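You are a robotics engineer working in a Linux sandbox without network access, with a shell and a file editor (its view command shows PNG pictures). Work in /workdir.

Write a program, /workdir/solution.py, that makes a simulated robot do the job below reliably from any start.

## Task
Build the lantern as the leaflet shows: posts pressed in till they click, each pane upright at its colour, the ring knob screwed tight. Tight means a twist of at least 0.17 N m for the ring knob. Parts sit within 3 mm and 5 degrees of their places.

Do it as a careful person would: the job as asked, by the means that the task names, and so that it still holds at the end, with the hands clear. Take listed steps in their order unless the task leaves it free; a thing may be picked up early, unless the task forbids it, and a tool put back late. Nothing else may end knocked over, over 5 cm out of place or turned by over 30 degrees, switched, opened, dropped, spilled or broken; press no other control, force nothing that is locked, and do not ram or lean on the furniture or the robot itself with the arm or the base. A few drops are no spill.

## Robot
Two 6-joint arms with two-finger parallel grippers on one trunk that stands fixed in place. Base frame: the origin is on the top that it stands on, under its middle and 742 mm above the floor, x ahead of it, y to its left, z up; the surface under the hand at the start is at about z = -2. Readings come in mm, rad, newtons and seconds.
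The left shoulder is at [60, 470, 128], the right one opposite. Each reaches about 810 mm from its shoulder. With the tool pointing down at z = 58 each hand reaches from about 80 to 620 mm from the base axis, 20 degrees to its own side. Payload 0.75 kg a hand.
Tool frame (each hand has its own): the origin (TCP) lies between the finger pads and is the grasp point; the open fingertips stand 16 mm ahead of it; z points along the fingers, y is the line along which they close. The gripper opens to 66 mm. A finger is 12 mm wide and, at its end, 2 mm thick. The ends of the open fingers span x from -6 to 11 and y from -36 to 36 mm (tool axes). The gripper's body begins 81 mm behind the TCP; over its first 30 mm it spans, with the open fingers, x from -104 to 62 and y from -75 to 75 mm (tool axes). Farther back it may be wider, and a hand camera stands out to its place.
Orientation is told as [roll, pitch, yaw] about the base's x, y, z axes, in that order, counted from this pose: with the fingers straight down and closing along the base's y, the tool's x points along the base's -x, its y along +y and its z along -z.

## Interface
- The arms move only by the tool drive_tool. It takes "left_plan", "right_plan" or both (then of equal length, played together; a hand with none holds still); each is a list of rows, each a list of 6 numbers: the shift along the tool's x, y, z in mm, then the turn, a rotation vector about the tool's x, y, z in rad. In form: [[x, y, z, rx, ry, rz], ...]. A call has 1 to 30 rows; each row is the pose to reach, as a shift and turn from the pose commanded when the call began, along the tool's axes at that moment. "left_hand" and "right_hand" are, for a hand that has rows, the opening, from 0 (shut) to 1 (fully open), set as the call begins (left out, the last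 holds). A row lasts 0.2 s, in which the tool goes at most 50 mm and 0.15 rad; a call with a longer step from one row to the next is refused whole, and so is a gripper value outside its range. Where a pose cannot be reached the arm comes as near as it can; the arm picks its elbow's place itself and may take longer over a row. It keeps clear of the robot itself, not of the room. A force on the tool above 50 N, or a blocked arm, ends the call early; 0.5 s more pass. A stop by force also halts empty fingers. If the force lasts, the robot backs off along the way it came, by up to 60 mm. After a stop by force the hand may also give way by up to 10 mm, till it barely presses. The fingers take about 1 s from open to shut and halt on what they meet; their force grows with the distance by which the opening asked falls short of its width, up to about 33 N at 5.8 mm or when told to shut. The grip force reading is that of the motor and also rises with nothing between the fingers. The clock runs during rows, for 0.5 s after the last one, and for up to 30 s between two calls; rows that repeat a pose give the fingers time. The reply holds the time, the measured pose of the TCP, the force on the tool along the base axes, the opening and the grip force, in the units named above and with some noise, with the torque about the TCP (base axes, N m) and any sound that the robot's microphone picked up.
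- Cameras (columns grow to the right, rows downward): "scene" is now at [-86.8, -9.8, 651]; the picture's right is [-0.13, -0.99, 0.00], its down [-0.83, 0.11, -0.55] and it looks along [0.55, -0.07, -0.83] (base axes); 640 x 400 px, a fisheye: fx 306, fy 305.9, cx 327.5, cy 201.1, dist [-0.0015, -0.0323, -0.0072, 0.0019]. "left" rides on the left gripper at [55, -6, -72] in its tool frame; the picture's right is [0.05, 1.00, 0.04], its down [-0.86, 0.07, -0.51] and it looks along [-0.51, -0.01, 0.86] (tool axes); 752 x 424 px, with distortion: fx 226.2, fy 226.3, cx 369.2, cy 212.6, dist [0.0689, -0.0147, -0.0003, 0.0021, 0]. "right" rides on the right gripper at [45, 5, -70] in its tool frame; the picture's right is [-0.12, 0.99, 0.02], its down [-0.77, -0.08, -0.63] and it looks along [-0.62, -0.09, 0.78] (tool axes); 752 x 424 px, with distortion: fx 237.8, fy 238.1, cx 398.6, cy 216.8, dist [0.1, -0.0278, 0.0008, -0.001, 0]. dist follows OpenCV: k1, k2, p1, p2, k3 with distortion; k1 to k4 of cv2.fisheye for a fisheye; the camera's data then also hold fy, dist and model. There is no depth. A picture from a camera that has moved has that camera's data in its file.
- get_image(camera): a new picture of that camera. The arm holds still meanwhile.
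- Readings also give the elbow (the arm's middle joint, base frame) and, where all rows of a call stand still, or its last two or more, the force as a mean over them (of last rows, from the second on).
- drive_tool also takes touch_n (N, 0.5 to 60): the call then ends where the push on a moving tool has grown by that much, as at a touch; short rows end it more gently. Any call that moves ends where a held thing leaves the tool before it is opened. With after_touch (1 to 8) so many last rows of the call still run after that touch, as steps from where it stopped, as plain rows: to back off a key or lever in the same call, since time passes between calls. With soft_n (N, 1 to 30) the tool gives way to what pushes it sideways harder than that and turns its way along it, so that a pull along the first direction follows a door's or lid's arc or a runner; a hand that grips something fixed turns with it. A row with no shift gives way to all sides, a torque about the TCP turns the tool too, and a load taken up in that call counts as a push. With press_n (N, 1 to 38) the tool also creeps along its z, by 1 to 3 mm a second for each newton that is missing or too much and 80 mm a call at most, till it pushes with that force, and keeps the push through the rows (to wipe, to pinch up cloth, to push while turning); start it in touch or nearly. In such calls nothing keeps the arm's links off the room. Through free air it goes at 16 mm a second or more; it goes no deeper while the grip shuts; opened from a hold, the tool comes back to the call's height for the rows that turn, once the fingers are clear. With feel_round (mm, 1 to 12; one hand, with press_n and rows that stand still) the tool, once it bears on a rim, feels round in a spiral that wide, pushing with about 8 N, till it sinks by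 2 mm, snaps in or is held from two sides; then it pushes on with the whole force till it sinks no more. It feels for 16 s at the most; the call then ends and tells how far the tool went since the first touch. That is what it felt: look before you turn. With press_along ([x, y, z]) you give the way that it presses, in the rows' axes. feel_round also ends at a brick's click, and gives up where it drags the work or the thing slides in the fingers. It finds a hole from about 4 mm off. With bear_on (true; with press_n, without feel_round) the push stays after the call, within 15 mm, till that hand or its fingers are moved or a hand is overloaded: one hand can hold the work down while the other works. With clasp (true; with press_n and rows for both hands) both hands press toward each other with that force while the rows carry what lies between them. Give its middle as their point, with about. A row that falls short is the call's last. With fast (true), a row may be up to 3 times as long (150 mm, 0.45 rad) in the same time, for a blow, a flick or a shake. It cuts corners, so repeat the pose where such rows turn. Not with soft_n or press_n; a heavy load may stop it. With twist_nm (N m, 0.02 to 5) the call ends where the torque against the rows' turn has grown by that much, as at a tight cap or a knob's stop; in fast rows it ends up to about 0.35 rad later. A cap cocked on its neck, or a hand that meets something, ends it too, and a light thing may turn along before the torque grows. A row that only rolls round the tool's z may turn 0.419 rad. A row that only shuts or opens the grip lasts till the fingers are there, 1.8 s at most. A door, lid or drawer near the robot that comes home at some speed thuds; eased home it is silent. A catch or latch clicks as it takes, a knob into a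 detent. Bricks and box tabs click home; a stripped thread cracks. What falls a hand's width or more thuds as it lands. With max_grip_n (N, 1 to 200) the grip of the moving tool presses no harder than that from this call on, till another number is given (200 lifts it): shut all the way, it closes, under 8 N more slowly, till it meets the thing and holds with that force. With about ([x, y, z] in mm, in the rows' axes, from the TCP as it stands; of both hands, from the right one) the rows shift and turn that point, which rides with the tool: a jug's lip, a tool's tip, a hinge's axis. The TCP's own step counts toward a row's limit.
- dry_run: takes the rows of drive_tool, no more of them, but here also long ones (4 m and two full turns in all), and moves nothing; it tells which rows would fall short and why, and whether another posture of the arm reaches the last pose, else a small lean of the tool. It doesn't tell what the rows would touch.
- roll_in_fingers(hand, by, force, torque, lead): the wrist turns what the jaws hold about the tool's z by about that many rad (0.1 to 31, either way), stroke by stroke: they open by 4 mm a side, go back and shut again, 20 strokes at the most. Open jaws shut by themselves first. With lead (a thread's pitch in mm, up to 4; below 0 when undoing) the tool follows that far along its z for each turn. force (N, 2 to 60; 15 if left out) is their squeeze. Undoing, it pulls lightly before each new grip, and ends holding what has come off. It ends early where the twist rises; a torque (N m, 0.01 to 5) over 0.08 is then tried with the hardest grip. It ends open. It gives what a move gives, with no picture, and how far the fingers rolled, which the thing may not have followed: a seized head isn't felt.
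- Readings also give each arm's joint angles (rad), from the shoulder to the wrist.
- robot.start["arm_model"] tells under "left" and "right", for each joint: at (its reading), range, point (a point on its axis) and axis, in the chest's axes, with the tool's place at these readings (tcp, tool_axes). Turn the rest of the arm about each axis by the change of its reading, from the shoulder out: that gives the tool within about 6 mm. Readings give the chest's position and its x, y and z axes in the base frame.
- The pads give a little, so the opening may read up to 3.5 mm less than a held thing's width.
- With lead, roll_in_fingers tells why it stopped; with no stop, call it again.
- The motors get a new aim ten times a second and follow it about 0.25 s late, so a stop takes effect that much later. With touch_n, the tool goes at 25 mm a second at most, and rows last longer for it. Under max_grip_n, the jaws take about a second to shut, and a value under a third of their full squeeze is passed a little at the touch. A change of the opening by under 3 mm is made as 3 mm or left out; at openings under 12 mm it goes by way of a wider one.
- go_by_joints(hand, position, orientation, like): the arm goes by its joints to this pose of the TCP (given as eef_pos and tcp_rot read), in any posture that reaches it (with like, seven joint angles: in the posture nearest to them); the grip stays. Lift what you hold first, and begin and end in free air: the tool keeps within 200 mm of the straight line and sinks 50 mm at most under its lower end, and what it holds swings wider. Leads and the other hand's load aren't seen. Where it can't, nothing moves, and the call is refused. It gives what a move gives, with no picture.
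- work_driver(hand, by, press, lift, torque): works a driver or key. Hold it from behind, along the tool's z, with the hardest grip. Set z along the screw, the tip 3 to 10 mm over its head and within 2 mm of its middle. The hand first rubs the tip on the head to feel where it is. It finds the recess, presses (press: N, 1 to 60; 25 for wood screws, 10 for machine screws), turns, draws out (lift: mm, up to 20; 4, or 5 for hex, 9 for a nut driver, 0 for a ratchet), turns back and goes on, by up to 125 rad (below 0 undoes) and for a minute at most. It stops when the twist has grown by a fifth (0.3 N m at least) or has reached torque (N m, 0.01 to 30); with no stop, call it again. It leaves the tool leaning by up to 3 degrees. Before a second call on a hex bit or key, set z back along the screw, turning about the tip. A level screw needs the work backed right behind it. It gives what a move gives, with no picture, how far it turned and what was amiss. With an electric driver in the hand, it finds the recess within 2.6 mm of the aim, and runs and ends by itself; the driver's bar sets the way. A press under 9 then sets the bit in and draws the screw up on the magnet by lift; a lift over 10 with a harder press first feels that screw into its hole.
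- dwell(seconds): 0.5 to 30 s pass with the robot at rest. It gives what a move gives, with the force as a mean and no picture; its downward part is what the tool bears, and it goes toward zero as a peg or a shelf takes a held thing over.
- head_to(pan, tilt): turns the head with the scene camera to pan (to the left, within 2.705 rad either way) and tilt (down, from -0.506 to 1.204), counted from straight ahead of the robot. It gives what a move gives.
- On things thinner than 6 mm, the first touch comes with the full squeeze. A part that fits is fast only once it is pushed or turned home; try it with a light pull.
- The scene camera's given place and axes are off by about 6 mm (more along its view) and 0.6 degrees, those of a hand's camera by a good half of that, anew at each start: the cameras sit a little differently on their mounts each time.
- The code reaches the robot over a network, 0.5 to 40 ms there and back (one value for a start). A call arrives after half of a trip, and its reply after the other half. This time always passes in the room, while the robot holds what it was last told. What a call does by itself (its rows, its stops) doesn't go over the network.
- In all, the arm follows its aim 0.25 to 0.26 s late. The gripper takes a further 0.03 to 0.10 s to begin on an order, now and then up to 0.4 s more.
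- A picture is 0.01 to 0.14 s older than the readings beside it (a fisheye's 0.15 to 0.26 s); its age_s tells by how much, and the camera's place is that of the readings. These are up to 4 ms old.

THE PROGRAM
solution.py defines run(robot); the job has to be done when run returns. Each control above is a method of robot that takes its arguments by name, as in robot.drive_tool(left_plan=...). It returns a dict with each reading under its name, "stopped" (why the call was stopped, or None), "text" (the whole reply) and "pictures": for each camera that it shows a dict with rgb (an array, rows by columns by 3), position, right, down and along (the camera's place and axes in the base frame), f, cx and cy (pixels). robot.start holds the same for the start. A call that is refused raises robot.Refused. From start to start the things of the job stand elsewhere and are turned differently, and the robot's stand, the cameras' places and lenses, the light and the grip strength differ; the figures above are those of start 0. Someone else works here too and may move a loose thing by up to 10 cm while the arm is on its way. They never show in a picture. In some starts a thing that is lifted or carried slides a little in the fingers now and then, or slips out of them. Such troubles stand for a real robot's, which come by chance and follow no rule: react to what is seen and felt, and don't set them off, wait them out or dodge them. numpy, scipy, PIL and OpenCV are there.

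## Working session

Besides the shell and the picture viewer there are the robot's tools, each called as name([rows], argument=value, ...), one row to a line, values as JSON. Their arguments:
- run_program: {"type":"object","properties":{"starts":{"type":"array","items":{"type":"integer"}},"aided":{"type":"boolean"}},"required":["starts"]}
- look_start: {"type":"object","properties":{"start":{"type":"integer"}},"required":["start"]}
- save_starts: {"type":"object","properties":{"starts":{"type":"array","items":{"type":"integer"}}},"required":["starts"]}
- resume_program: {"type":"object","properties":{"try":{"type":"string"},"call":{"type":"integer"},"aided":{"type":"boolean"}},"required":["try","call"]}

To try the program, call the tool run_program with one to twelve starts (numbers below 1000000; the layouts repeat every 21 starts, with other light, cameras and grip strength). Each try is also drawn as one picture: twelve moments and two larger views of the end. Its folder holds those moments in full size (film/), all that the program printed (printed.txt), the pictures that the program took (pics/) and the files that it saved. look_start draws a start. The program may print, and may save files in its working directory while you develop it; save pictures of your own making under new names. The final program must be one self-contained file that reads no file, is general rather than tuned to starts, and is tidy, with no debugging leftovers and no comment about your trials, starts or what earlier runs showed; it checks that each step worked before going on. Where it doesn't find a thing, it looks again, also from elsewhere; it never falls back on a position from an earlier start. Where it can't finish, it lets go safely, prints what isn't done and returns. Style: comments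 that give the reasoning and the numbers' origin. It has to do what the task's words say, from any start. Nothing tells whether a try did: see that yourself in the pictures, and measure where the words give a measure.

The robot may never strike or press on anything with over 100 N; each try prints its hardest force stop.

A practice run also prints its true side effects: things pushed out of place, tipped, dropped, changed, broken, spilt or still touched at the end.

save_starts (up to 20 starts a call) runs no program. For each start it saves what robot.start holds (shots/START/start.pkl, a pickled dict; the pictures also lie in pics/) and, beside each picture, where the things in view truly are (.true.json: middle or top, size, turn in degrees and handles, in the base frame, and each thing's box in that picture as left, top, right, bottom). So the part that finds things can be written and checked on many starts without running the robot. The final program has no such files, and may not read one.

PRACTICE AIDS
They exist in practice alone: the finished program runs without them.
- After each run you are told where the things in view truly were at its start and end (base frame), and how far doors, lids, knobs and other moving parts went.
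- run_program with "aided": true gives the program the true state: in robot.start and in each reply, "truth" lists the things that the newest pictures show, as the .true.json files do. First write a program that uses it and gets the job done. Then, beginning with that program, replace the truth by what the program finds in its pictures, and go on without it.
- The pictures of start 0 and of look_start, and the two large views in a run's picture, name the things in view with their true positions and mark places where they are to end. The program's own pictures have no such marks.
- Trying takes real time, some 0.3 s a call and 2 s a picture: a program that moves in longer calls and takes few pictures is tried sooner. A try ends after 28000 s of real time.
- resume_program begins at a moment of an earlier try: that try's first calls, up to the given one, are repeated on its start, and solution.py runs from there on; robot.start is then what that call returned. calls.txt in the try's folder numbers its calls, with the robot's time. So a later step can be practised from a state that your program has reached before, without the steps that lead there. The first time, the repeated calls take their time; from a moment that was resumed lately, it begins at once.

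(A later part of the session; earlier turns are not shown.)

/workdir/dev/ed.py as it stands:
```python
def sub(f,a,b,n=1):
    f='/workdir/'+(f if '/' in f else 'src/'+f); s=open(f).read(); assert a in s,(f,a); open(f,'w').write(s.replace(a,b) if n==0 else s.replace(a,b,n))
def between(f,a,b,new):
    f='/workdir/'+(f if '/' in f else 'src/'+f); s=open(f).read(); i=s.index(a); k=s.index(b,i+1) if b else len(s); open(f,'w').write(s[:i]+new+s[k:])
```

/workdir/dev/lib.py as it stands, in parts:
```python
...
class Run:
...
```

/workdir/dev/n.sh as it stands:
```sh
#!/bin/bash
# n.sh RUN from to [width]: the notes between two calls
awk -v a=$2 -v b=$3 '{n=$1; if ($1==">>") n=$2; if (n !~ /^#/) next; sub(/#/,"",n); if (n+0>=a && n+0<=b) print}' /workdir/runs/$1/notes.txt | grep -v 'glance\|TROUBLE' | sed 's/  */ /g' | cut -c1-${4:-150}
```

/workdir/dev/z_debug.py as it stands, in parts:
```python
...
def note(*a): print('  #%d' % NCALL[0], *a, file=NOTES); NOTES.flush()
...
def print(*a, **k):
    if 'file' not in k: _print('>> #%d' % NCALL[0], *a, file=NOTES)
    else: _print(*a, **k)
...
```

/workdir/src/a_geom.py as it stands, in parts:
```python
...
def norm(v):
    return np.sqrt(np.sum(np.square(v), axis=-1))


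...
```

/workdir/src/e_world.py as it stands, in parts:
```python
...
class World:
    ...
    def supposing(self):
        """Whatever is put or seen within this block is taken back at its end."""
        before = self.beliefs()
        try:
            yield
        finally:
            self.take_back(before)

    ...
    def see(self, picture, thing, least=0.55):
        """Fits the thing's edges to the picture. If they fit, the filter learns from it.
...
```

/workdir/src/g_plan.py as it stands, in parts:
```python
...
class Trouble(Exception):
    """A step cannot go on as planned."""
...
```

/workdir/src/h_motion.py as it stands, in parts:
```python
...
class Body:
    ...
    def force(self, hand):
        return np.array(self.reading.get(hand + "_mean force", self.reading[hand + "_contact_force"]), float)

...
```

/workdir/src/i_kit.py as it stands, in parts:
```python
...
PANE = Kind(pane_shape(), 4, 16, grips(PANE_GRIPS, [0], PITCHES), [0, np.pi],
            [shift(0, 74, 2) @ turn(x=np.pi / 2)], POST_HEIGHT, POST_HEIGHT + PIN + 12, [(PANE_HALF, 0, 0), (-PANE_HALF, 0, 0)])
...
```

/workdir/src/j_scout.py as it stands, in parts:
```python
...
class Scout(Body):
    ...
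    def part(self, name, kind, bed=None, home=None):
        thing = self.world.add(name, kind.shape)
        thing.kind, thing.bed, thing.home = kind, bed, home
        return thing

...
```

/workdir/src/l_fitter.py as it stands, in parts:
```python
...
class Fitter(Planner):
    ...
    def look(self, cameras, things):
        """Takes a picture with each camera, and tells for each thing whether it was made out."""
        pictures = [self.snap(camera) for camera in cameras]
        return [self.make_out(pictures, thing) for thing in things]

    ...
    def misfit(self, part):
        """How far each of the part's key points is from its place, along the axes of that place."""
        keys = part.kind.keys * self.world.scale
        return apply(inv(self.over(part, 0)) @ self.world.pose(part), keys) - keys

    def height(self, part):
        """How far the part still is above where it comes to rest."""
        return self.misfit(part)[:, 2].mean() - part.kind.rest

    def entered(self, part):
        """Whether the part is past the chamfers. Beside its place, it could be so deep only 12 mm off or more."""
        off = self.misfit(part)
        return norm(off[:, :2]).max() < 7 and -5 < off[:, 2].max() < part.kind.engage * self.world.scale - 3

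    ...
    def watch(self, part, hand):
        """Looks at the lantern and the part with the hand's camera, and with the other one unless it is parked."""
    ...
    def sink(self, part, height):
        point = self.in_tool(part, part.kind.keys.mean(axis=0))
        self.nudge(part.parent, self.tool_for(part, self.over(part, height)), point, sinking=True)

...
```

```bash
cd /workdir/dev; cat ../src/l_fitter.py
```

```text
# ----------------------------------------------------------------------------
# Taking parts, putting them down and putting them in
# ----------------------------------------------------------------------------

IN_FINGERS = np.array([0.7, 0.15, 0.7, 0.3 * DEG, 1.0 * DEG, 0.3 * DEG])  # a held part slides along the pads only


class Fitter(Planner):
    def looseness(self, thing, widening):
        """How far a thing may have shifted unnoticed, by what holds it."""
        if thing.parent in SIDE:
            return IN_FINGERS * widening ** np.array([1, 0.25, 1, 0.25, 1, 0.25])
        if thing.parent is None:
            return widening * doubt(1, 0.1, 0.1, 70 / norm(thing.shape.points).max())
        return widening * (doubt(0.1, 0.2, 0.1, 0.2) if thing.parent is thing.bed else doubt(0.6, 0.1, 0.7, 1.5))

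    def make_out(self, pictures, thing):
        """Fits the thing to the pictures, ever more widely, and keeps the best fit.

        Returns whether it was seen, or None if it is out of view. A held part that has slid along its own
        edges still matches fairly well where it was, so only a very good match ends its search early.
        """
        world = self.world
        before = best = world.beliefs()
        score, enough = 0.0, 0.9 if thing.parent in SIDE else 0.55
        for widening in [1] if thing.built else [1, 4, 10]:
            world.take_back(before)
            world.loosen(thing.states, self.looseness(thing, widening))
            matches = [match for match in [world.see(picture, thing) for picture in pictures] if match is not None]
            if matches and np.mean(matches) > score + 0.05:
                score, best = np.mean(matches), world.beliefs()
            if not matches or score >= enough:
                break
        world.take_back(best)
        return True if score else False if matches else None

    def look(self, cameras, things):
        """Takes a picture with each camera, and tells for each thing whether it was made out."""
        pictures = [self.snap(camera) for camera in cameras]
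        return [self.make_out(pictures, thing) for thing in things]

    def lineage(self, thing):
        """What the thing stands in or on, from the table up, and the thing itself."""
        return (self.lineage(thing.parent) if isinstance(thing.parent, Thing) else []) + [thing]

    def confirm(self, hand, part):
        things = self.lineage(part)
        seen = self.look([hand], things)
        if not seen[-1]:
            lost = things[0] if seen[0] is False else part
            if lost.parent is None and self.spot(self.pictures[hand], lost):
                raise Trouble(f"the {lost.name} has been moved")
            raise Missing(lost)

    def approach(self, hand, thing, focus, radius):
        """Makes sure of the thing from close by. A loose one may have been moved, so the hand stays higher than its top."""
        top = apply(self.world.pose(thing), thing.shape.corners * self.world.scale)[:, 2].max()
        dome = [[focus[0], focus[1], top - 505, 500]] if thing.parent is None else np.zeros((0, 4))
        self.park(OTHER[hand])
        self.view(hand, [thing], focus, radius, taken=dome)
        self.confirm(hand, thing)

    def gripped(self, hand, part):
        """Whether the fingers stand as they would on the part; the pads give by up to 3.5 mm."""
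        return -4.5 < self.world.openings[hand] - part.kind.width * self.world.scale < 2

    def pick(self, part, move):
        """Shuts the hand on the part, looking at it from afar, from close by and between the fingers."""
        world, hand, opening = self.world, move.hand, self.wide(part)
        note('pick', part.name, hand, '%.1f' % move.score)
        if move.score <= 0:
            raise Trouble(f"the {part.name} is out of reach")
        self.approach(hand, part, place_of(world.pose(part) @ move.grip), 50)
        self.travel(hand, inverse(hand, way_out(Space(world, hand, opening), world.pose(part) @ move.grip)), opening)
        self.confirm(hand, part)
        self.straight(hand, shift(z=3) @ world.pose(part) @ move.grip)
        if self.look([hand], [part])[0] is False:
            raise Trouble(f"the {part.name} is not between the fingers")
        self.settle(hand, world.pose(part) @ move.grip, within=0.9, tries=4)
        self.grip(hand, 0)
        note('gripped', part.name, world.openings[hand], part.kind.width * world.scale, self.reading[hand + '_grip_force'], self.force(hand))
        if not self.gripped(hand, part):
            self.grip(hand, opening)
            raise Trouble(f"the fingers did not shut on the {part.name}")
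        part.origin = part.parent, part.seat @ from_six(world.state[part.states]), part.lie
        world.put(part, hand, np.eye(4), 1.5 * IN_FINGERS, sized(inv(move.grip), 1 / world.scale))

    def lift(self, part):
        hand = part.parent
        self.straight(hand, shift(z=LIFT) @ self.world.tool(hand), 7, touching=True)
        if not self.look([hand], [part])[0]:
            raise Trouble(f"the {part.name} is not seen in the hand")
        note('in hand', self.world.state[part.states] * [1, 1, 1, 57, 57, 57])

    def tool_for(self, part, target):
        """The tool pose that has the held part at the target."""
        return target @ inv(self.world.pose(part)) @ self.world.tool(part.parent)

    def in_tool(self, part, points):
        """Points of the held part, in the tool's frame."""
        return apply(inv(self.world.tool(part.parent)) @ self.world.pose(part), np.multiply(points, self.world.scale))

    def push(self, hand, force, point=(0, 0, 0)):
        """Aims the joints so that the tool pushes straight down at the point with about that force."""
        q = self.world.joints[hand]
        places = apply(forward(hand, q + 1e-4 * np.eye(7, 6, -1)), point)
        torques = (places[0, 2] - places[1:, 2]) * 10 * force
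        start, end = inverse(hand, self.aim[hand]), self.aims_for(hand, q, np.clip(GIVE * torques / PLAY, -1, 1)) + GIVE * torques
        return self.send(hand, forward(hand, start + np.outer([0.3, 0.6, 0.8, 1, 1, 1], end - start)))

    def let_go(self, part, parent, seat, lie, deviations):
        hand = part.parent
        self.push(hand, 0)
        self.grip(hand, self.wide(part))
        self.world.put(part, parent, seat, deviations, lie)
        self.withdraw(hand)

    def withdraw(self, hand):
        self.straight(hand, way_out(Space(self.world, hand), self.world.tool(hand)), 8)

    def set_down(self, part, parent, seat, lie):
        """Puts the held part on the table, or back into its holder."""
        world, hand = self.world, part.parent

        def target(height):
            ground = world.on(parent, seat) if parent else shift(z=world.table) @ seat
            return self.tool_for(part, shift(z=height) @ ground @ sized(lie, world.scale))

        self.travel(hand, inverse(hand, target(LIFT)))
        self.look([hand], [thing for thing in (parent, part) if thing])
        self.settle(hand, target(30 if parent else 6), tries=3)
        self.straight(hand, target(-1), 3, touching=True)
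        self.let_go(part, parent, seat, lie, doubt(2, 0.15, 0.15, 5))
        self.confirm(hand, part)

    # -- Into the lantern

    def over(self, part, height):
        """The part's pose at a height above its place in the lantern."""
        return self.world.on(part.bed, part.home) @ shift(z=height)

    def misfit(self, part):
        """How far each of the part's key points is from its place, along the axes of that place."""
        keys = part.kind.keys * self.world.scale
        return apply(inv(self.over(part, 0)) @ self.world.pose(part), keys) - keys

    def height(self, part):
        """How far the part still is above where it comes to rest."""
        return self.misfit(part)[:, 2].mean() - part.kind.rest

    def entered(self, part):
        """Whether the part is past the chamfers. Beside its place, it could be so deep only 12 mm off or more."""
        off = self.misfit(part)
        return norm(off[:, :2]).max() < 7 and -5 < off[:, 2].max() < part.kind.engage * self.world.scale - 3

    def guides(self, part):
        """The lantern as a whole, and those of its parts that this one has to meet."""
        return [self.base] + (self.posts if part.kind in (PANE, FRAME) else [] if part.bed is self.base else [part.bed])

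    def watch(self, part, hand):
        """Looks at the lantern and the part with the hand's camera, and with the other one unless it is parked."""
        cameras = [camera for camera in (OTHER[hand], hand) if camera == hand or not self.parked(camera)]
        seen = self.look(cameras, self.guides(part) + [part])
        if part.parent == hand and (seen[-1] is False or not self.gripped(hand, part)):
            raise Trouble(f"the {part.name} is not seen in the hand")
        if seen[0] is False:
            raise Missing(self.base)
        return seen[-1]

    def bring(self, part):
        """Carries the part over its place."""
        world, hand, kind = self.world, part.parent, part.kind
        self.travel(hand, inverse(hand, self.tool_for(part, self.over(part, kind.rise * world.scale))))
        with contextlib.suppress(Missing):  # the part may hide nearly all of the lantern; the other camera will tell
            self.watch(part, hand)
            self.straight(hand, self.tool_for(part, self.over(part, (kind.engage + 12) * world.scale)))

    def post_lookout(self, part, earlier=0.0):
        """Has the other hand's camera watch where the held part is to go in, from where it adds most to its earlier views.

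        Returns the sharpness of all its views.
        """
        world, hand, kind = self.world, part.parent, part.kind
        focus = apply(self.over(part, kind.engage * world.scale), kind.keys.mean(axis=0) * world.scale)
        radius, things = 25 + 0.7 * norm(kind.keys[:, :2]).max(), self.guides(part) + [part]
        way = inverse(hand, self.tool_for(part, self.over(part, np.linspace(0, kind.rise + 30, 4))))
        taken = world.arm_balls(hand, links(hand, way), self.wide(part)).reshape(-1, 4)
        own = sharpness(world, things, focus, radius, hand, self.pictures[hand], world.tool(hand)[None])
        try:
            return earlier + self.view(OTHER[hand], things, focus, radius, own + earlier, taken)
        except Trouble as trouble:
            print("going on without another view:", trouble)
            return earlier

    def line_up(self, part, height):
        hand = part.parent
        for attempt in range(4):
            self.watch(part, hand)
            off = self.misfit(part) - [0, 0, height]
            note('line up', off.ravel())
            if attempt and norm(off * [1, 1, 0.4]).max() < 0.9:
                return
            if norm(off).max() > 25:
                self.straight(hand, self.tool_for(part, self.over(part, height + 10)))
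            else:
                self.settle(hand, self.tool_for(part, self.over(part, height)), self.in_tool(part, part.kind.keys))

    def sink(self, part, height):
        point = self.in_tool(part, part.kind.keys.mean(axis=0))
        self.nudge(part.parent, self.tool_for(part, self.over(part, height)), point, sinking=True)

    def enter(self, part, views):
        """Lines the part up 2 mm above the lantern and dips it, till it is seen to have gone in.

        The joints' friction may swallow some millimetres of a dip, so it goes deeper while the part stays
        in line. Should the part bear on a rim meanwhile, the soft arm presses with no more than some 10 N.
        """
        hand, engage = part.parent, part.kind.engage * self.world.scale
        for attempt in range(5):
            if attempt % 2:
                views = self.post_lookout(part, views)
            self.line_up(part, engage + 2)
            mark(self, 'lined ' + part.name)
            for depth in (5, 8, 11):
                self.sink(part, engage - depth)
                self.watch(part, hand)
                note('dipped', depth, self.misfit(part).ravel(), '%.1f' % engage, self.force(hand))
                if self.entered(part):
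                    return
                if norm(self.misfit(part)[:, :2]).max() > 1.5:
                    break
            self.straight(hand, shift(z=engage + 6 - self.misfit(part)[:, 2].min()) @ self.world.tool(hand), touching=True)
        raise Trouble(f"the {part.name} does not go in")

    def lower(self, part):
        """Takes the part down to its rest, the last 10 mm by small steps that aim ever deeper if it lags."""
        aim = np.inf
        if self.height(part) > 20:
            self.straight(part.parent, self.tool_for(part, self.over(part, 10)), 7, touching=True)
        while self.height(part) > 1.2 and aim > -3 and self.entered(part):
            aim = min(aim - 2.5, max(self.height(part) - 5.5, -1))
            self.sink(part, part.kind.rest + aim)
            note('down', '%.1f' % aim, self.misfit(part).ravel(), self.force(part.parent))

    def press_home(self, part):
        """Pushes a post ever harder till it clicks or slides in the fingers. The last push reads just under the arm's limit of 50 N."""
        world, hand = self.world, part.parent
        for force in (20, 32, 42, 50, 57):
            if "snap" not in self.heard and self.entered(part):
                self.push(hand, force, self.in_tool(part, (0, 0, 0)))
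                note('push', force, self.misfit(part), self.force(hand), self.heard)
        if self.height(part) < -3:  # so deep it cannot be: the hand has gone on without it
            world.put(part, hand, np.eye(4), 3 * IN_FINGERS, sized(inv(world.tool(hand)) @ self.over(part, 0), 1 / world.scale))
        return "snap" in self.heard

    def seated(self, part):
        off = self.misfit(part)
        return max(norm(off[:, :2].mean(axis=0)), self.height(part)) < 2.5 and gap(self.world.pose(part), self.over(part, 0))[1] < 4 * DEG

    def put_in(self, part):
        hand = part.parent
        if not self.entered(part):
            self.bring(part)
            self.heard = ""
        views = self.post_lookout(part)
        if not self.entered(part):
            self.enter(part, views)
        self.lower(part)
        unclicked = part in self.posts and not self.press_home(part)
        self.watch(part, hand)
        note('seen', self.misfit(part).ravel(), 'in hand', self.world.state[part.states] * [1, 1, 1, 57, 57, 57])
        # What the hand's side pull keeps from the last millimetres slides home once it is let go.
        height = max(self.height(part), 0)
        if height > 6 or not self.entered(part):
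            raise Trouble(f"the {part.name} does not go all the way down")
        self.let_go(part, part.bed, part.home @ shift(z=part.kind.rest + height / 3), np.eye(4), doubt(0.5, 1 + height / 2, 0.7, 1))
        seen = self.watch(part, hand)
        note('final', seen, self.height(part), self.world.state[part.states] * [1, 1, 1, 57, 57, 57])
        if unclicked:
            part.kind = POST_BY_PIN
            raise Trouble(f"the {part.name} has not clicked")
        if seen and not self.seated(part):
            raise Trouble(f"the {part.name} has not stayed in its place")
```

```bash
cd /workdir/dev; cat ../src/i_kit.py; ./n.sh 026_start96 322 335 150;  ./n.sh 026_start96 362 400 150; python show.py 026_start96 "blue pane" 336 341 344 355 -355 361
```

```text
# ----------------------------------------------------------------------------
# The kit: how each part is held, how it can lie on the table and where it belongs
# ----------------------------------------------------------------------------

ALL_ROUND = np.arange(24) * 15 * DEG
THREAD_START = 5.0  # the knob slides down its stud till it is this far above its seat


def grips(points, yaws, pitches, backs=(0,)):
    """Tool poses on a part: at each point, heading and pitch (degrees), drawn back by each distance."""
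    index, yaw, pitch, back = combinations(range(len(points)), yaws, pitches, backs)
    return pose(np.eye(3), np.array(points)[index]) @ aimed(yaw * DEG, pitch * DEG) @ shift(z=-back)


class Kind:
    """width: between the fingers; spare: how much wider they open to go round it; spins: the turns
    that leave it looking the same; lies: its resting poses on the table; engage: how far above
    its seat it first meets the lantern; rise: from how far above it goes straight down;
    keys: the points that have to be in line for it to go in; fits: the turns at which it goes in,
    besides its spins; rest: how far above its seat it is let go."""

    def __init__(self, shape, width, spare, grips, spins, lies, engage=0.0, rise=25.0, keys=((0, 0, 0),), fits=(0,), rest=0.0):
        self.shape, self.width, self.spare, self.grips, self.lies = shape, width, spare, grips, lies
        self.spins, self.fits, self.keys = turn(z=spins), turn(z=fits), np.array(keys, float)
        self.engage, self.rise, self.rest = engage, rise, rest

    def tools(self, scale):
        """The tool's poses on the part, by spin and grip. It is the fingertips' place that goes with the scale."""
        return self.spins[:, None] @ sized(self.grips @ shift(z=FINGERTIP), scale) @ shift(z=-FINGERTIP)


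PITCHES = (0, 15, 30, 45, -15, -30, -45)
BASE = Kind(base_shape(), 2 * RING_RADIUS, 14, grips([(0, 0, BASE_TOP + 3)], ALL_ROUND / DEG, (0, 15, 30), [FINGERTIP]),
            [0], [np.eye(4)])
POST = Kind(post_shape(), 20, 14, grips([(0, 0, POST_HEIGHT - 16)], [0], PITCHES + (60, -60)), QUARTERS,
            [shift(0, 75, 10) @ turn(x=np.pi / 2)], TENON, TENON + 20, [(0, 0, -TENON)])
# Pads that grip badly slide down a post before it clicks. On its pin, the fingertips bear on its top instead.
POST_BY_PIN = Kind(POST.shape, 2 * PIN_RADIUS, 16, grips([(0, 0, POST_HEIGHT + 3)], [0], PITCHES, [FINGERTIP]), QUARTERS,
                   POST.lies, POST.engage, POST.rise, POST.keys)
CANDLE = Kind(candle_shape(), 2 * CANDLE_RADIUS, 16, grips([(0, 0, CANDLE_HEIGHT - 16)], [0], PITCHES), ALL_ROUND,
              [np.eye(4)], RING_HEIGHT, POST_HEIGHT + PIN - 25)
PANE_GRIPS = vector([0, -18, 18, -18, 18], 0, PANE_HEIGHT - np.array([14, 14, 14, 5, 5]))  # deep ones first: a pane may slide
PANE = Kind(pane_shape(), 4, 16, grips(PANE_GRIPS, [0], PITCHES), [0, np.pi],
            [shift(0, 74, 2) @ turn(x=np.pi / 2)], POST_HEIGHT, POST_HEIGHT + PIN + 12, [(PANE_HALF, 0, 0), (-PANE_HALF, 0, 0)])
FRAME = Kind(frame_shape(), 24.6, 18, grips([(0, 62.7, 3.5)], [0, 180], PITCHES, [FINGERTIP]), QUARTERS,
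             [np.eye(4)], PIN, PIN + 18, oblong(POST_PITCH, POST_PITCH, 0))
ROOF = Kind(roof_shape(), 34, 18, grips([(0, 0, ROOF_TOP - 15)], np.arange(6) * 15, PITCHES, [11]), QUARTERS,
            [np.eye(4)], ROOF_PLUG, ROOF_PLUG + 18, oblong(50, 50, 0))
KNOB = Kind(knob_shape(), 2 * NUT_RADIUS, 18,
            np.vstack([grips([(0, 0, 7)], [0], [0], [11]), grips([(0, 0, 7)], [90], (54, 60, -54, -60, 80, -80, 106, -106), [8])]),
            [0, np.pi], [shift(0, 24, 17) @ turn(x=106 * DEG), np.eye(4)], STUD_TOP - ROOF_TOP, STUD_TOP - ROOF_TOP + 14,
            fits=ALL_ROUND[:12], rest=THREAD_START)

# In their holders posts stand 47 mm apart, and panes 45 mm apart and 8 mm above the table.
POST_SLOTS = shift(47 * (np.arange(4) - 1.5), 0, 24)
PANE_SLOTS = standing(45 * (np.arange(4) - 1.5), 0, 8, np.pi / 2)
POST_SEATS = turn(z=QUARTERS) @ shift(POST_PITCH, POST_PITCH, BASE_TOP)
PANE_SEATS = dict(zip(COLOURS, turn(z=QUARTERS) @ standing(POST_PITCH, 0, BASE_TOP, np.pi / 2)))


 #322 dipped 5 [ -0.28 -0.24 153.13 -0.27 -1.18 154.13] 152.9 [ 1.6 4.2 16. ]
 #325 miss post 3 pic 125 right m0.39 n18 s0
 #325 dipped 8 [ -0.51 -1.57 152.97 -0.5 -2.75 154.28] 152.9 [ 0.2 4.2 21.7]
 #329 miss post 3 pic 127 right m0.42 n19 s1
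 #329 line up [9.43 0.9 7.65 9.64 0.38 0.89]
 #334 settled 5 0.57
 #366 miss post 3 pic 139 right m0.37 n30 s0
 #366 line up [-6.11 4.69 12.59 -6.11 3.97 13.13]
 #371 settled 5 0.32
 #373 line up [-0.07 1.31 0.74 -0.07 1.41 0.66]
 #377 settled 4 0.46
 #379 line up [ 0.45 -0.1 0.09 0.45 -0.49 0.19]
 #379 MARK lined blue pane t=662 cpu=91
 #382 dipped 5 [ 0.02 -0.69 145.23 0.02 -0.56 144.68] 152.8 [1.5 7. 4.7]
 #385 down 4.7 [-0.21 -0.71 6.62 -0.21 -0.82 6.93] [0.5 2.9 1.8]
 #386 down 1.3 [ 0.77 0.21 2.49 0.77 -0.27 1.78] [-2.8 -7.5 -1.2]
 #387 down -1.2 [-0.28 -0.86 0.35 -0.28 -0.93 0.66] [1.9 9. 1.3]
 #389 miss blue pane pic 146 left m0.32 n38 s2
 #389 seen [-0.07 -0.79 0.16 -0.07 -0.58 0.55] in hand [-2.84 -0.03 -0.65 -0.01 16.61 0.15]
 #394 final True 0.24305488716708368 [ 0. -0.03 0.12 0.19 0.38 0.37]
 #394 MARK done blue pane t=682 cpu=93
 #399 pick green pane right 9.9
```

View /workdir/v/a.png

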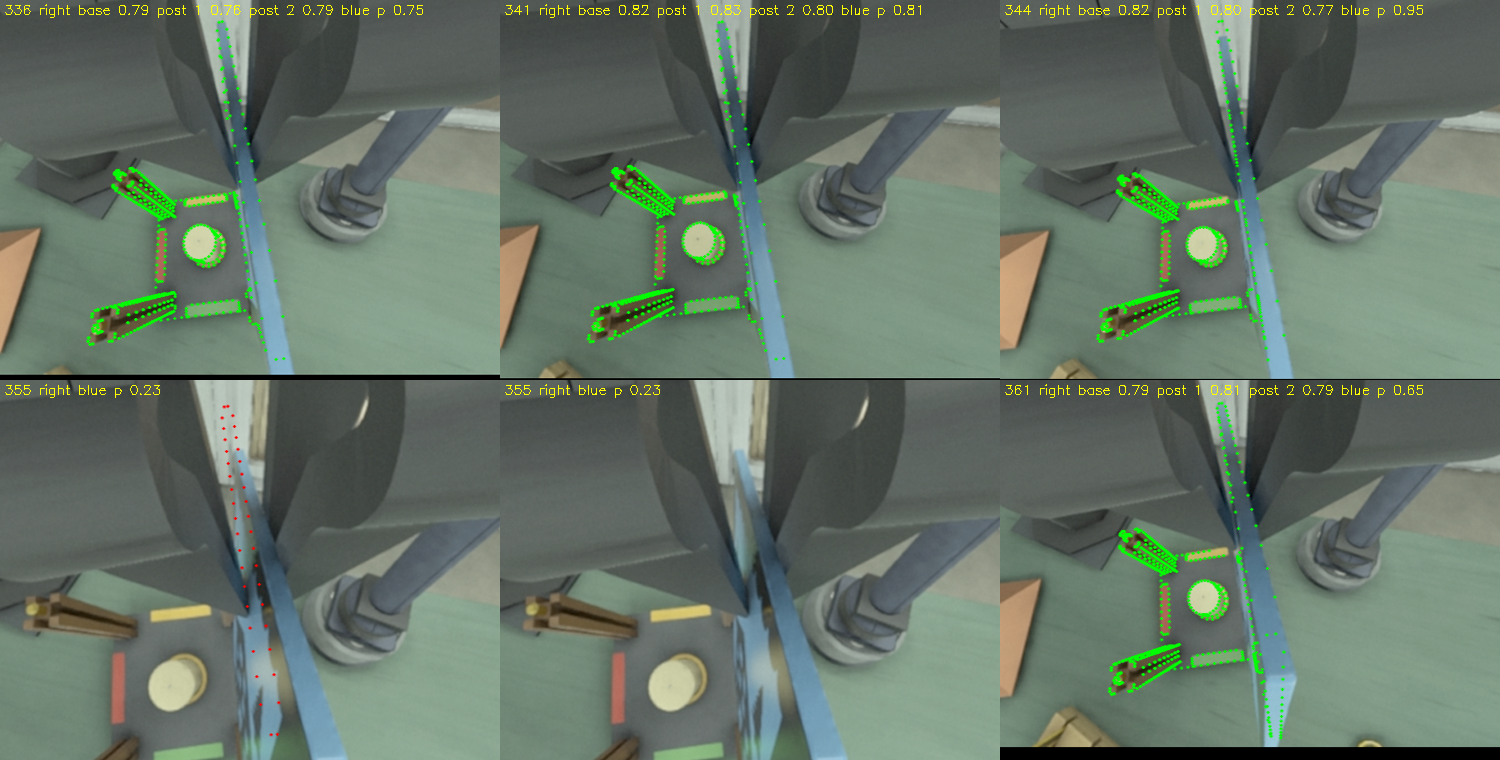

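```bash
cd /workdir/dev; cat > t51.py <<'E'
from lib import *
r=Run(sys.argv[1]);a,b=int(sys.argv[3]),int(sys.argv[4])
for f in r.L['fits']:
    e=r.L['pics'][f[0]]
    if a<=e['call']<=b and sys.argv[2] in e['world']['things'][f[1]]['name']: print(e['call'],e['pic']['camera'][0],'%.2f'%f[3],'n',f[4],end=' | ')
E
python t51.py 026_start96 "blue pane" 305 392; echo; ./n.sh 026_start96 300 322 150; python show.py 026_start96 321 324 335 352
```

```text
306 r 0.85 n 68 | 306 r 0.82 n 68 | 306 r 0.98 n 82 | 308 r 0.99 n 82 | 311 l 0.91 n 65 | 312 r 1.00 n 77 | 318 l 0.86 n 50 | 319 r 1.00 n 75 | 321 l 0.94 n 47 | 322 r 0.99 n 80 | 324 l 0.90 n 63 | 325 r 0.99 n 80 | 328 l 0.78 n 80 | 329 r 0.86 n 78 | 328 l 0.81 n 81 | 329 r 0.83 n 87 | 328 l 0.77 n 82 | 329 r 0.87 n 83 | 335 l 0.80 n 79 | 336 r 0.84 n 80 | 335 l 0.83 n 77 | 336 r 0.88 n 80 | 335 l 0.89 n 80 | 336 r 0.75 n 68 | 340 l 0.85 n 78 | 341 r 0.78 n 83 | 340 l 0.86 n 80 | 341 r 0.78 n 69 | 340 l 0.87 n 79 | 341 r 0.81 n 68 | 343 l 0.86 n 78 | 344 r 0.95 n 86 | 352 l 0.82 n 76 | 353 r 0.96 n 85 | 352 l 0.79 n 72 | 353 r 0.91 n 86 | 352 l 0.76 n 71 | 353 r 0.80 n 70 | 355 r 0.20 n 90 | 355 r 0.15 n 40 | 355 r 0.23 n 40 | 361 r 0.51 n 84 | 361 r 0.57 n 69 | 361 r 0.65 n 97 | 365 l 0.69 n 98 | 366 r 0.71 n 85 | 365 l 0.77 n 98 | 366 r 0.85 n 79 | 365 l 0.78 n 98 | 366 r 0.86 n 79 | 372 l 0.83 n 99 | 373 r 0.85 n 78 | 372 l 0.82 n 99 | 373 r 0.85 n 78 | 372 l 0.83 n 99 | 373 r 0.85 n 78 | 378 l 0.74 n 100 | 379 r 0.86 n 78 | 378 l 0.75 n 99 | 379 r 0.86 n 78 | 378 l 0.76 n 97 | 379 r 0.86 n 78 | 381 l 0.74 n 93 | 382 r 0.88 n 77 | 381 l 0.74 n 93 | 382 r 0.86 n 77 | 381 l 0.73 n 93 | 382 r 0.88 n 77 | 388 l 0.67 n 18 | 389 r 0.88 n 34 | 388 l 0.67 n 18 | 389 r 0.88 n 34 | 388 l 0.32 n 38 | 389 r 0.95 n 39 | 
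 #303 settled 1 0.79
 #304 gripped blue pane 3.3 4.076937817021747 33.0 [8.05 5.66 2.18]
 #306 in hand [ 1.64 -0.86 -0.34 2.74 -1.89 0.07]
 #312 line up [-2.73 0.37 8.75 -2.71 -0.2 10.66]
 #317 settled 5 0.44
 #319 line up [-0.22 0.26 -0.32 -0.22 -0.29 0.23]
 #319 MARK lined blue pane t=595 cpu=79
 #322 dipped 5 [ -0.28 -0.24 153.13 -0.27 -1.18 154.13] 152.9 [ 1.6 4.2 16. ]
```

View /workdir/v/a.png

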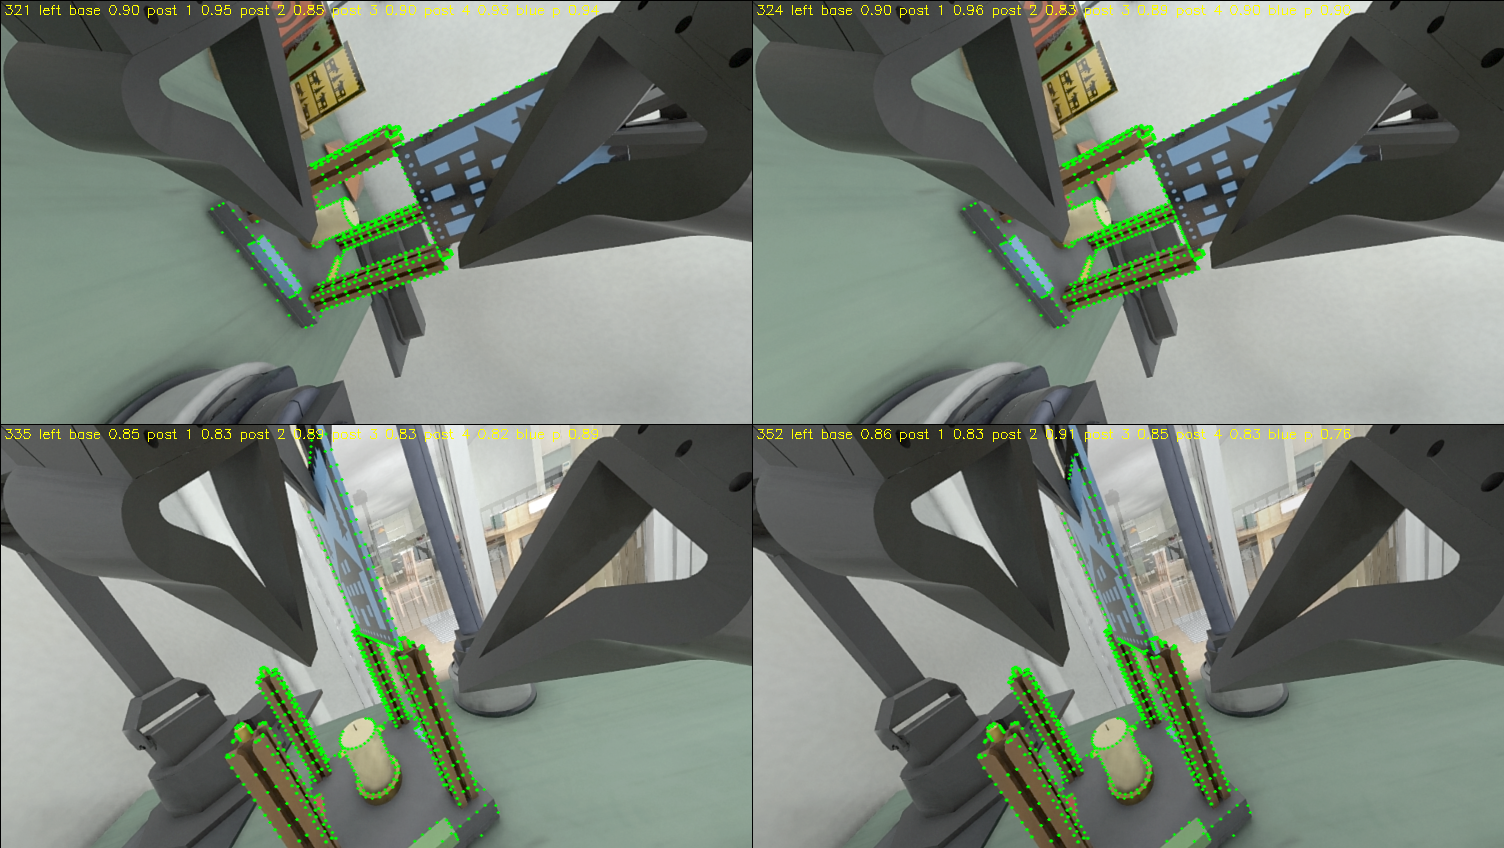

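```bash
cd /workdir/dev; cat > e_tmp.py <<'E'
from ed import *
sub('l_fitter.py','''                if self.entered(part):
                    return
                if norm(self.misfit(part)[:, :2]).max() > 1.5:
                    break
''','''                if self.entered(part) or norm(self.misfit(part)[:, :2]).max() > 1.5:
                    break
            if part.kind is PANE and self.entered(part):
                # A pane that bears on one corner turns in the fingers, which shows only on a deeper dip.
                self.sink(part, self.height(part) - 8)
                self.watch(part, hand)
                note('deeper', self.misfit(part).ravel(), '%.1f' % engage, self.force(hand))
            if self.entered(part, 7 if part.kind is PANE else 3):
                return
''')
sub('l_fitter.py','''    def entered(self, part):
        """Whether the part is past the chamfers. Beside''','''    def entered(self, part, depth=3):
        """Whether the part is so deep in, past the chamfers. Beside''')
sub('l_fitter.py',"part.kind.engage * self.world.scale - 3","part.kind.engage * self.world.scale - depth")
E
python e_tmp.py; ./n.sh 026_start98 636 695 130; python show.py 026_start98 "ring knob" 645 647 -647 657 677 688
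```

```text
 #637 final True -0.3646254689803641 [ 0.07 0.3 -0.36 -0.12 -0.3 -0.7 ]
 #637 MARK done roof t=1076 cpu=156
 #640 pick ring knob right 7.2
 #647 miss ring knob pic 241 right m0.52 n82 s3
 #647 miss ring knob pic 241 right m0.45 n82 s3
 #647 miss ring knob pic 241 right m0.46 n82 s5
>> #647 trying again: the ring knob is not between the fingers
 #650 pick ring knob right 7.2
 #657 miss ring knob pic 245 right m0.50 n82 s1
 #657 miss ring knob pic 245 right m0.55 n82 s5
 #657 miss ring knob pic 245 right m0.54 n82 s5
>> #657 trying again: the ring knob is not between the fingers
 #660 pick ring knob right 7.2
 #667 miss ring knob pic 249 right m0.51 n81 s2
 #667 miss ring knob pic 249 right m0.46 n82 s3
 #667 miss ring knob pic 249 right m0.55 n82 s14
>> #667 trying again: the ring knob is not between the fingers
 #670 pick ring knob right 7.2
 #677 miss ring knob pic 253 right m0.46 n82 s5
 #677 miss ring knob pic 253 right m0.48 n82 s3
 #677 miss ring knob pic 253 right m0.41 n82 s5
>> #677 trying again: the ring knob is not between the fingers
 #680 pick ring knob right 7.2
 #687 miss ring knob pic 257 right m0.54 n82 s2
 #687 miss ring knob pic 257 right m0.35 n82 s3
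 #688 settled 1 0.49
 #689 gripped ring knob 27.4 27.58656135449914 33.0 [-3.14 0.96 0.75]
 #691 in hand [-0.61 0.04 0.79 -0.56 0.23 0.27]
```

View /workdir/v/a.png

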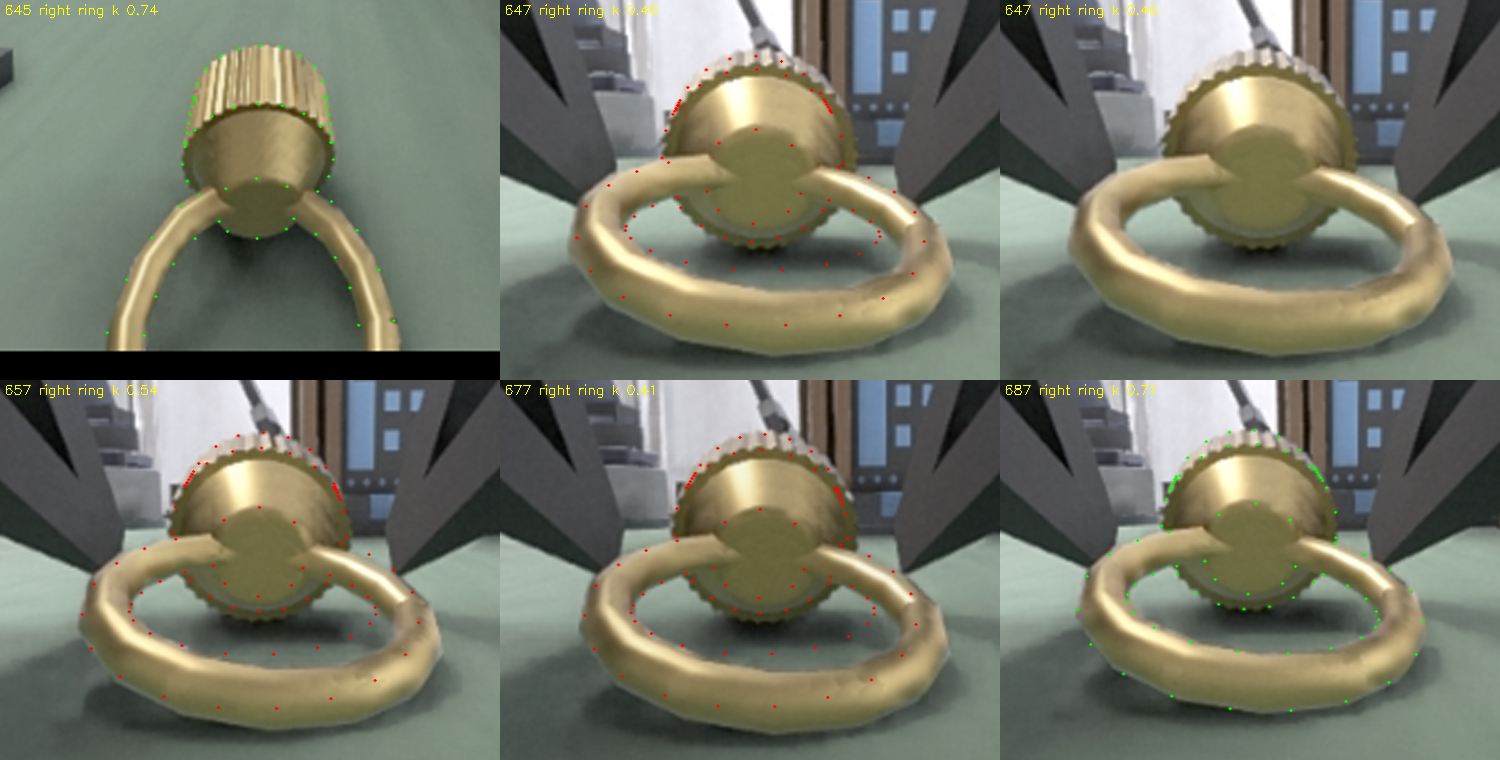

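```bash
cd /workdir/dev; cat > e_tmp.py <<'E'
from ed import *
sub('l_fitter.py','''        if self.look([hand], [part])[0] is False:
            raise Trouble(f"the {part.name} is not between the fingers")
''','''        if self.look([hand], [part])[0] is False:
            with world.supposing():  # from so close, gleams and shadows may spoil the fit; a rough match then has to do
                if not world.see(self.pictures[hand], part, 0.35):
                    raise Trouble(f"the {part.name} is not between the fingers")
''')
E
python e_tmp.py; grep -n "def supposing" -B2 -A9 ../src/e_world.py; cat ../src/m_job.py
```

```text
96-
97-    @contextlib.contextmanager
98:    def supposing(self):
99-        """Whatever is put or seen within this block is taken back at its end."""
100-        before = self.beliefs()
101-        try:
102-            yield
103-        finally:
104-            self.take_back(before)
105-
106-    def moved(self, hand, q, opening):
107-        """Takes in an arm's readings. The farther it went, the less of its rest error stays."""
# ----------------------------------------------------------------------------
# The job
# ----------------------------------------------------------------------------

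# Tight is 0.17 N m, and the reading also holds up to 0.08 N m of the wrist's friction. The aim is
# twice what is asked. Where the whole lantern spins before that, it is enough that the knob takes it along.
TIGHT_READING, AIMED_READING = 0.17 + 0.08, 2 * 0.17 + 0.08


class Job(Fitter):
    def __init__(self, robot):
        super().__init__(robot)
        self.doubted, self.site = [], None

    def persist(self, step, *arguments):
        """Does a step. After a trouble it frees the hands and goes on from how things stand then."""
        for attempt in range(7):
            try:
                if attempt:
                    self.recover(give_back=attempt % 3 == 0)
                return step(*arguments)
            except Trouble as trouble:
                print("trying again:", trouble)
                note('TROUBLE', traceback.format_exc()[-900:])
                if isinstance(trouble, Missing):
                    self.doubted.append(trouble.thing)
                last = trouble
        raise last

    def check_hold(self, hand):
        """If the part has left the hand, it is where it fell straight down to, or has to be searched for."""
        world, part = self.world, self.world.held(hand)
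        if part is None or self.gripped(hand, part) and self.look([hand], [part])[0] is not False:
            return
        if self.gripped(hand, part) and world.openings[hand] > 1.5:
            return
        print("the", part.name, "has slipped out of the hand")
        last_seen = place_of(world.pose(part))
        for parent, seat, lie in [part.origin] + [(part.bed, part.home, np.eye(4))] * (part.bed is not None):
            world.put(part, parent, seat, doubt(1, 1, 1, 3), lie)
            if norm((place_of(world.pose(part)) - last_seen)[:2]) < 8:
                return
        part.parent, part.known = None, False

    def recover(self, give_back):
        """Takes both hands clear of the work; if told to, a held part is put back to be taken afresh."""
        world = self.world
        for hand in SIDE:
            self.check_hold(hand)
            part = world.held(hand)
            if part is self.base:
                self.leave_base()
            elif part and self.entered(part):
                if give_back:
                    self.let_go(part, part.bed, part.home @ shift(z=self.misfit(part)[0, 2]), np.eye(4), doubt(1, 3, 1.5, 2))
            elif part and Space(world, hand).room(world.tool(hand)) < 5:
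                above = shift(z=np.arange(15, 200, 15)) @ world.tool(hand)
                self.straight(hand, above[np.argmax(Space(world, hand).room(above) > 5)], 7, touching=True)
            elif not part and Space(world, hand).room(world.tool(hand)) < 12:
                self.withdraw(hand)
        for hand in sorted(SIDE, key=lambda hand: world.held(hand) is not None):
            if not world.held(hand):
                self.park(hand)
            elif give_back:
                self.set_down(world.held(hand), *world.held(hand).origin)

    def look_round(self):
        """What has been missed twice is searched for anew, whatever the head makes of it."""
        doubted = {thing for thing in self.doubted if self.doubted.count(thing) > 1}
        self.doubted = [thing for thing in self.doubted if thing not in doubted]
        self.glance(doubted)

    def inspect(self, thing):
        """Makes sure of a thing that only the head has seen so far."""
        if self.doubted:
            self.look_round()
        hand = min(SIDE, key=lambda hand: gap(SHOULDER[hand], self.world.pose(thing))[0])
        self.approach(hand, thing, place_of(self.world.pose(thing)), 80)

    def stop_over(self, part, move, seat):
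        print("moving the", part.name, "to a handier place")
        self.pick(part, move)
        self.lift(part)
        self.set_down(part, None, seat, part.kind.lies[0] @ move.spin)

    def base_seat(self):
        now = self.world.pose(self.base)
        return standing(now[0, 3], now[1, 3], 0, yaw_of(now))

    def leave_base(self):
        self.let_go(self.base, None, self.base_seat(), np.eye(4), doubt(3, 0.15, 0.15, 8))

    def slide_base(self, path):
        """Slides the base along the path by its empty candle ring."""
        world, before = self.world, self.base_seat()
        print("sliding the base within reach")
        on_way = self.eases(self.base, shift(z=world.table) @ path[3::4], LIFT, world.whole(self.base))
        move = self.move(self.base, on_way.min(axis=1, keepdims=True))
        self.pick(self.base, move)
        if gap(before, self.base_seat())[0] > 8:
            raise Trouble("the base is not where its path begins")
        goal = shift(z=world.pose(self.base)[2, 3]) @ path[-1]
        self.straight(move.hand, self.tool_for(self.base, goal), 8, touching=True)
        # The table's friction holds the soft arm back, so it is then aimed nearly that much farther.
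        lag = to_six(inv(self.base_seat()) @ path[-1])
        if 5 < norm(lag[:3]) + 100 * norm(lag[3:]) < 60:
            self.straight(move.hand, self.tool_for(self.base, goal @ from_six(0.8 * lag)), 8, touching=True)
        self.leave_base()
        self.confirm(move.hand, self.base)
        note('base at', lag, place_of(world.pose(self.base)), np.array(gap(path[-1], self.base_seat())))

    def make_room(self):
        """Brings the base to where the arms reach every place on the lantern, and checks that from where it ends up."""
        if any(self.world.held(hand) for hand in SIDE):
            self.recover(give_back=True)
        for attempt in range(4):
            self.look_round()
            path, in_way = self.building_site()
            if path is None:
                break
            for part in sorted(in_way, key=lambda part: -norm(part.shape.corners[:, :2]).max()):
                _, move, seat = self.stopover(part, path)
                if move is None:
                    raise Trouble(f"there is no free place for the {part.name}")
                self.stop_over(part, move, seat)
                self.look_round()
            self.slide_base(path)
        self.share_out_sockets()
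        self.site = self.base_seat()

    def fit(self, part):
        held = part.parent in SIDE
        if not held or self.doubted and not self.entered(part):
            self.look_round()
        moved, turned = gap(self.site, self.base_seat())
        if moved + 100 * turned > (30 if held else 12) and self.candle.parent is not self.base and not self.entered(part):
            self.make_room()
        if part.parent not in SIDE:
            move = self.move(part, self.fitting(part))
            if move.score < 2 and part.parent is None:
                score, first, seat = self.stopover(part, [self.base_seat()])
                if score > max(move.score + 1, 0.1):
                    self.stop_over(part, first, seat)
                    move = self.move(part, self.fitting(part))
            self.pick(part, move)
            if part.origin[0] is not part.bed:
                part.home = part.home @ part.kind.fits[move.goal] @ move.spin
            if not self.entered(part):
                self.lift(part)
        self.put_in(part)

    def ring_pose(self, hand):
        """The upright tool on the knob's ring, with the wrist rolled as far back as a stroke begins."""
        knob = self.world.pose(self.knob)
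        tools = self.on_ring(standing(*place_of(knob), yaw_of(knob) + np.array([0, np.pi])))
        return tools[np.argmin(abs(SIDE[hand] * inverse(hand, tools)[:, 5] + 0.25))]

    def see_knob(self, hand):
        world = self.world
        world.loosen(self.knob.states, doubt(0.05, 0.6, 0.2, 4))
        if not all(self.look([hand], [self.base, self.knob])):
            raise Trouble("the ring knob is not seen on the roof")
        note('knob', self.misfit(self.knob), yaw_of(world.pose(self.knob)) / DEG, place_of(world.pose(self.knob)), yaw_of(world.pose(self.base)) / DEG)

    def see_spin(self, hand, most):
        """Looks how far the lantern has spun along with the knob, which has turned by that angle."""
        world, heading = self.world, yaw_of(self.world.pose(self.knob))
        self.base.seat = self.base.seat @ turn(z=most / 3)
        world.loosen(self.base.states, doubt(2, 0, 0, abs(most) / 3 / DEG))
        self.look([hand], [self.base])
        self.knob.lie = turn(z=heading - yaw_of(world.pose(self.knob))) @ self.knob.lie

    def roll(self, hand, angles, **options):
        """Rolls the wrist, and the knob with it. Returns whether it got to the end."""
        before = yaw_of(self.world.tool(hand) @ FINGERS_DOWN)
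        whole = self.send(hand, self.aim[hand] @ turn(z=angles), **options)
        self.knob.lie = turn(z=yaw_of(self.world.tool(hand) @ FINGERS_DOWN) - before) @ self.knob.lie
        return whole

    def tighten(self, hand):
        """Turns on by small steps, bearing down ever harder lest the lantern spin. Returns whether the knob got tight."""
        twists = [0.0]
        self.regain_aim(hand)
        for step in range(22):
            if step in (0, 10):
                self.push(hand, 15 + 1.5 * step)
            # Against a hard stop the reading grows by some 5 N m for each rad that is commanded.
            angles = np.clip((AIMED_READING - twists[-1]) / 5, 0.025, 0.06) * np.array([0.5, 1, 1])
            if SIDE[hand] * self.world.joints[hand][5] > STROKE + 0.6 or not self.roll(hand, angles):
                return False
            twists.append(self.reading[hand + "_wrist_torque"][2])
            note('twist', twists[-1], '%.3f' % self.world.joints[hand][5], self.force(hand), self.world.openings[hand], self.heard)
            if twists[-1] >= AIMED_READING:
                break
        twist = twists[-1] if twists[-1] >= AIMED_READING else np.median(twists[-7:])
        print(f"the ring knob took a twist of {twist:.2f} N m, as the wrist reads it")
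        return twist >= TIGHT_READING

    def roof_offset(self, hand):
        """How far the roof is off the base's axis, as the hand's camera finds it from two places."""
        world, views, parts = self.world, 0.0, self.posts + [self.frame, self.roof]
        things = [self.base] + parts
        for part in parts:
            part.built = False
            world.loosen(part.states, doubt(0.1, 0.1, 0.7, 0.5) if part in self.posts else doubt(1.5, 0.2, 0.1, 1.5))
        try:
            for _ in range(2):
                views = views + self.view(hand, things, apply(world.pose(self.base), [0, 0, 100]), 200, views)
                if not self.look([hand], things)[-1]:
                    raise Trouble("the roof is not seen from the side")
        finally:
            for part in parts:
                part.built = True
        return (place_of(world.pose(self.roof)) - place_of(world.on(self.base, self.frame.home @ self.roof.home)))[:2]

    def centre_roof(self, hand):
        """Screwing takes the play of posts, frame and roof up to one side, nearly 3 mm in all. The hand on the ring evens it out."""
        try:
            for attempt in range(3):
                off = self.roof_offset(OTHER[hand])
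                print(f"the roof is {norm(off):.1f} mm off the base's axis")
                if norm(off) < 1.2 or attempt == 2:
                    return
                self.settle(hand, shift(*-np.clip(off, -3, 3)) @ self.world.tool(hand), within=0.4, tries=3)
        except Trouble as trouble:
            print("leaving the roof where its play has it:", trouble)

    def screw(self):
        """Turns the knob by half turns, its ring in the slot between the shut fingers, till it is tight."""
        world, knob = self.world, self.knob
        for hand in SIDE:
            self.park(hand)
        hand, opening = self.screwing()[1], 58 * world.scale
        self.travel(hand, inverse(hand, way_out(Space(world, hand, opening), self.ring_pose(hand))), opening)
        self.see_knob(hand)
        self.straight(hand, shift(z=3) @ self.ring_pose(hand))
        self.see_knob(hand)
        stops = 0
        for stroke in range(20):  # the thread takes about twelve
            # By the joints, since in a line a half turn could go either way round.
            back = Space(world, hand).between(world.posture(hand), inverse(hand, self.ring_pose(hand)), 20)
            self.follow(hand, forward(hand, back[1:]))
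            self.settle(hand, self.ring_pose(hand), tries=4)
            self.grip(hand, 0)
            mark(self, 'stroke')
            try:
                self.push(hand, 5)
                angle, tight = STROKE - SIDE[hand] * world.joints[hand][5], False
                if not self.roll(hand, np.linspace(0, angle, int(angle / 0.12) + 2)[1:], twist_nm=0.1):
                    heading, stops = yaw_of(world.pose(knob)), stops + 1
                    tight = self.tighten(hand)
                    self.push(hand, 0)
                    self.see_spin(hand, wrap(yaw_of(world.pose(knob)) - heading))
                if tight:
                    self.centre_roof(hand)
            finally:
                self.push(hand, 0)
                self.grip(hand, opening)
            self.see_knob(hand)
            if tight and self.misfit(knob)[0, 2] < 2.5:
                return self.withdraw(hand)
            if stops == 3:
                break
        raise Trouble("the ring knob does not get tight on its seat")

    def leave(self):
        """Puts back what is still held, and takes the hands clear."""
        for attempt in range(3):
            try:
                return self.recover(give_back=True)
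            except Trouble as trouble:
                print("while letting go:", trouble)

    def build(self):
        fitted, tight = [], False
        try:
            self.persist(self.survey)
            for thing in self.world.known():
                if thing.scaled and thing.parent is None and not thing.seen_close:
                    self.persist(self.inspect, thing)
            self.persist(self.name_panes)
            mark(self, 'surveyed')
            self.persist(self.make_room)
            mark(self, 'room made')
            for part in self.steps():
                self.persist(self.fit, part)
                part.built, self.doubted = part is not self.knob, []
                fitted.append(part)
                mark(self, 'done ' + part.name)
            self.persist(self.screw)
            tight = True
            mark(self, 'tight')
        except Trouble as trouble:
            print("giving up:", trouble)
        self.leave()
        undone = [f"fitting the {part.name}" for part in self.steps() if part not in fitted] + ["screwing the knob tight"] * (not tight)
        print("NOT DONE: " + ", ".join(undone) if undone else "The lantern is built.")


def run(robot):
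    Job(robot).build()
```

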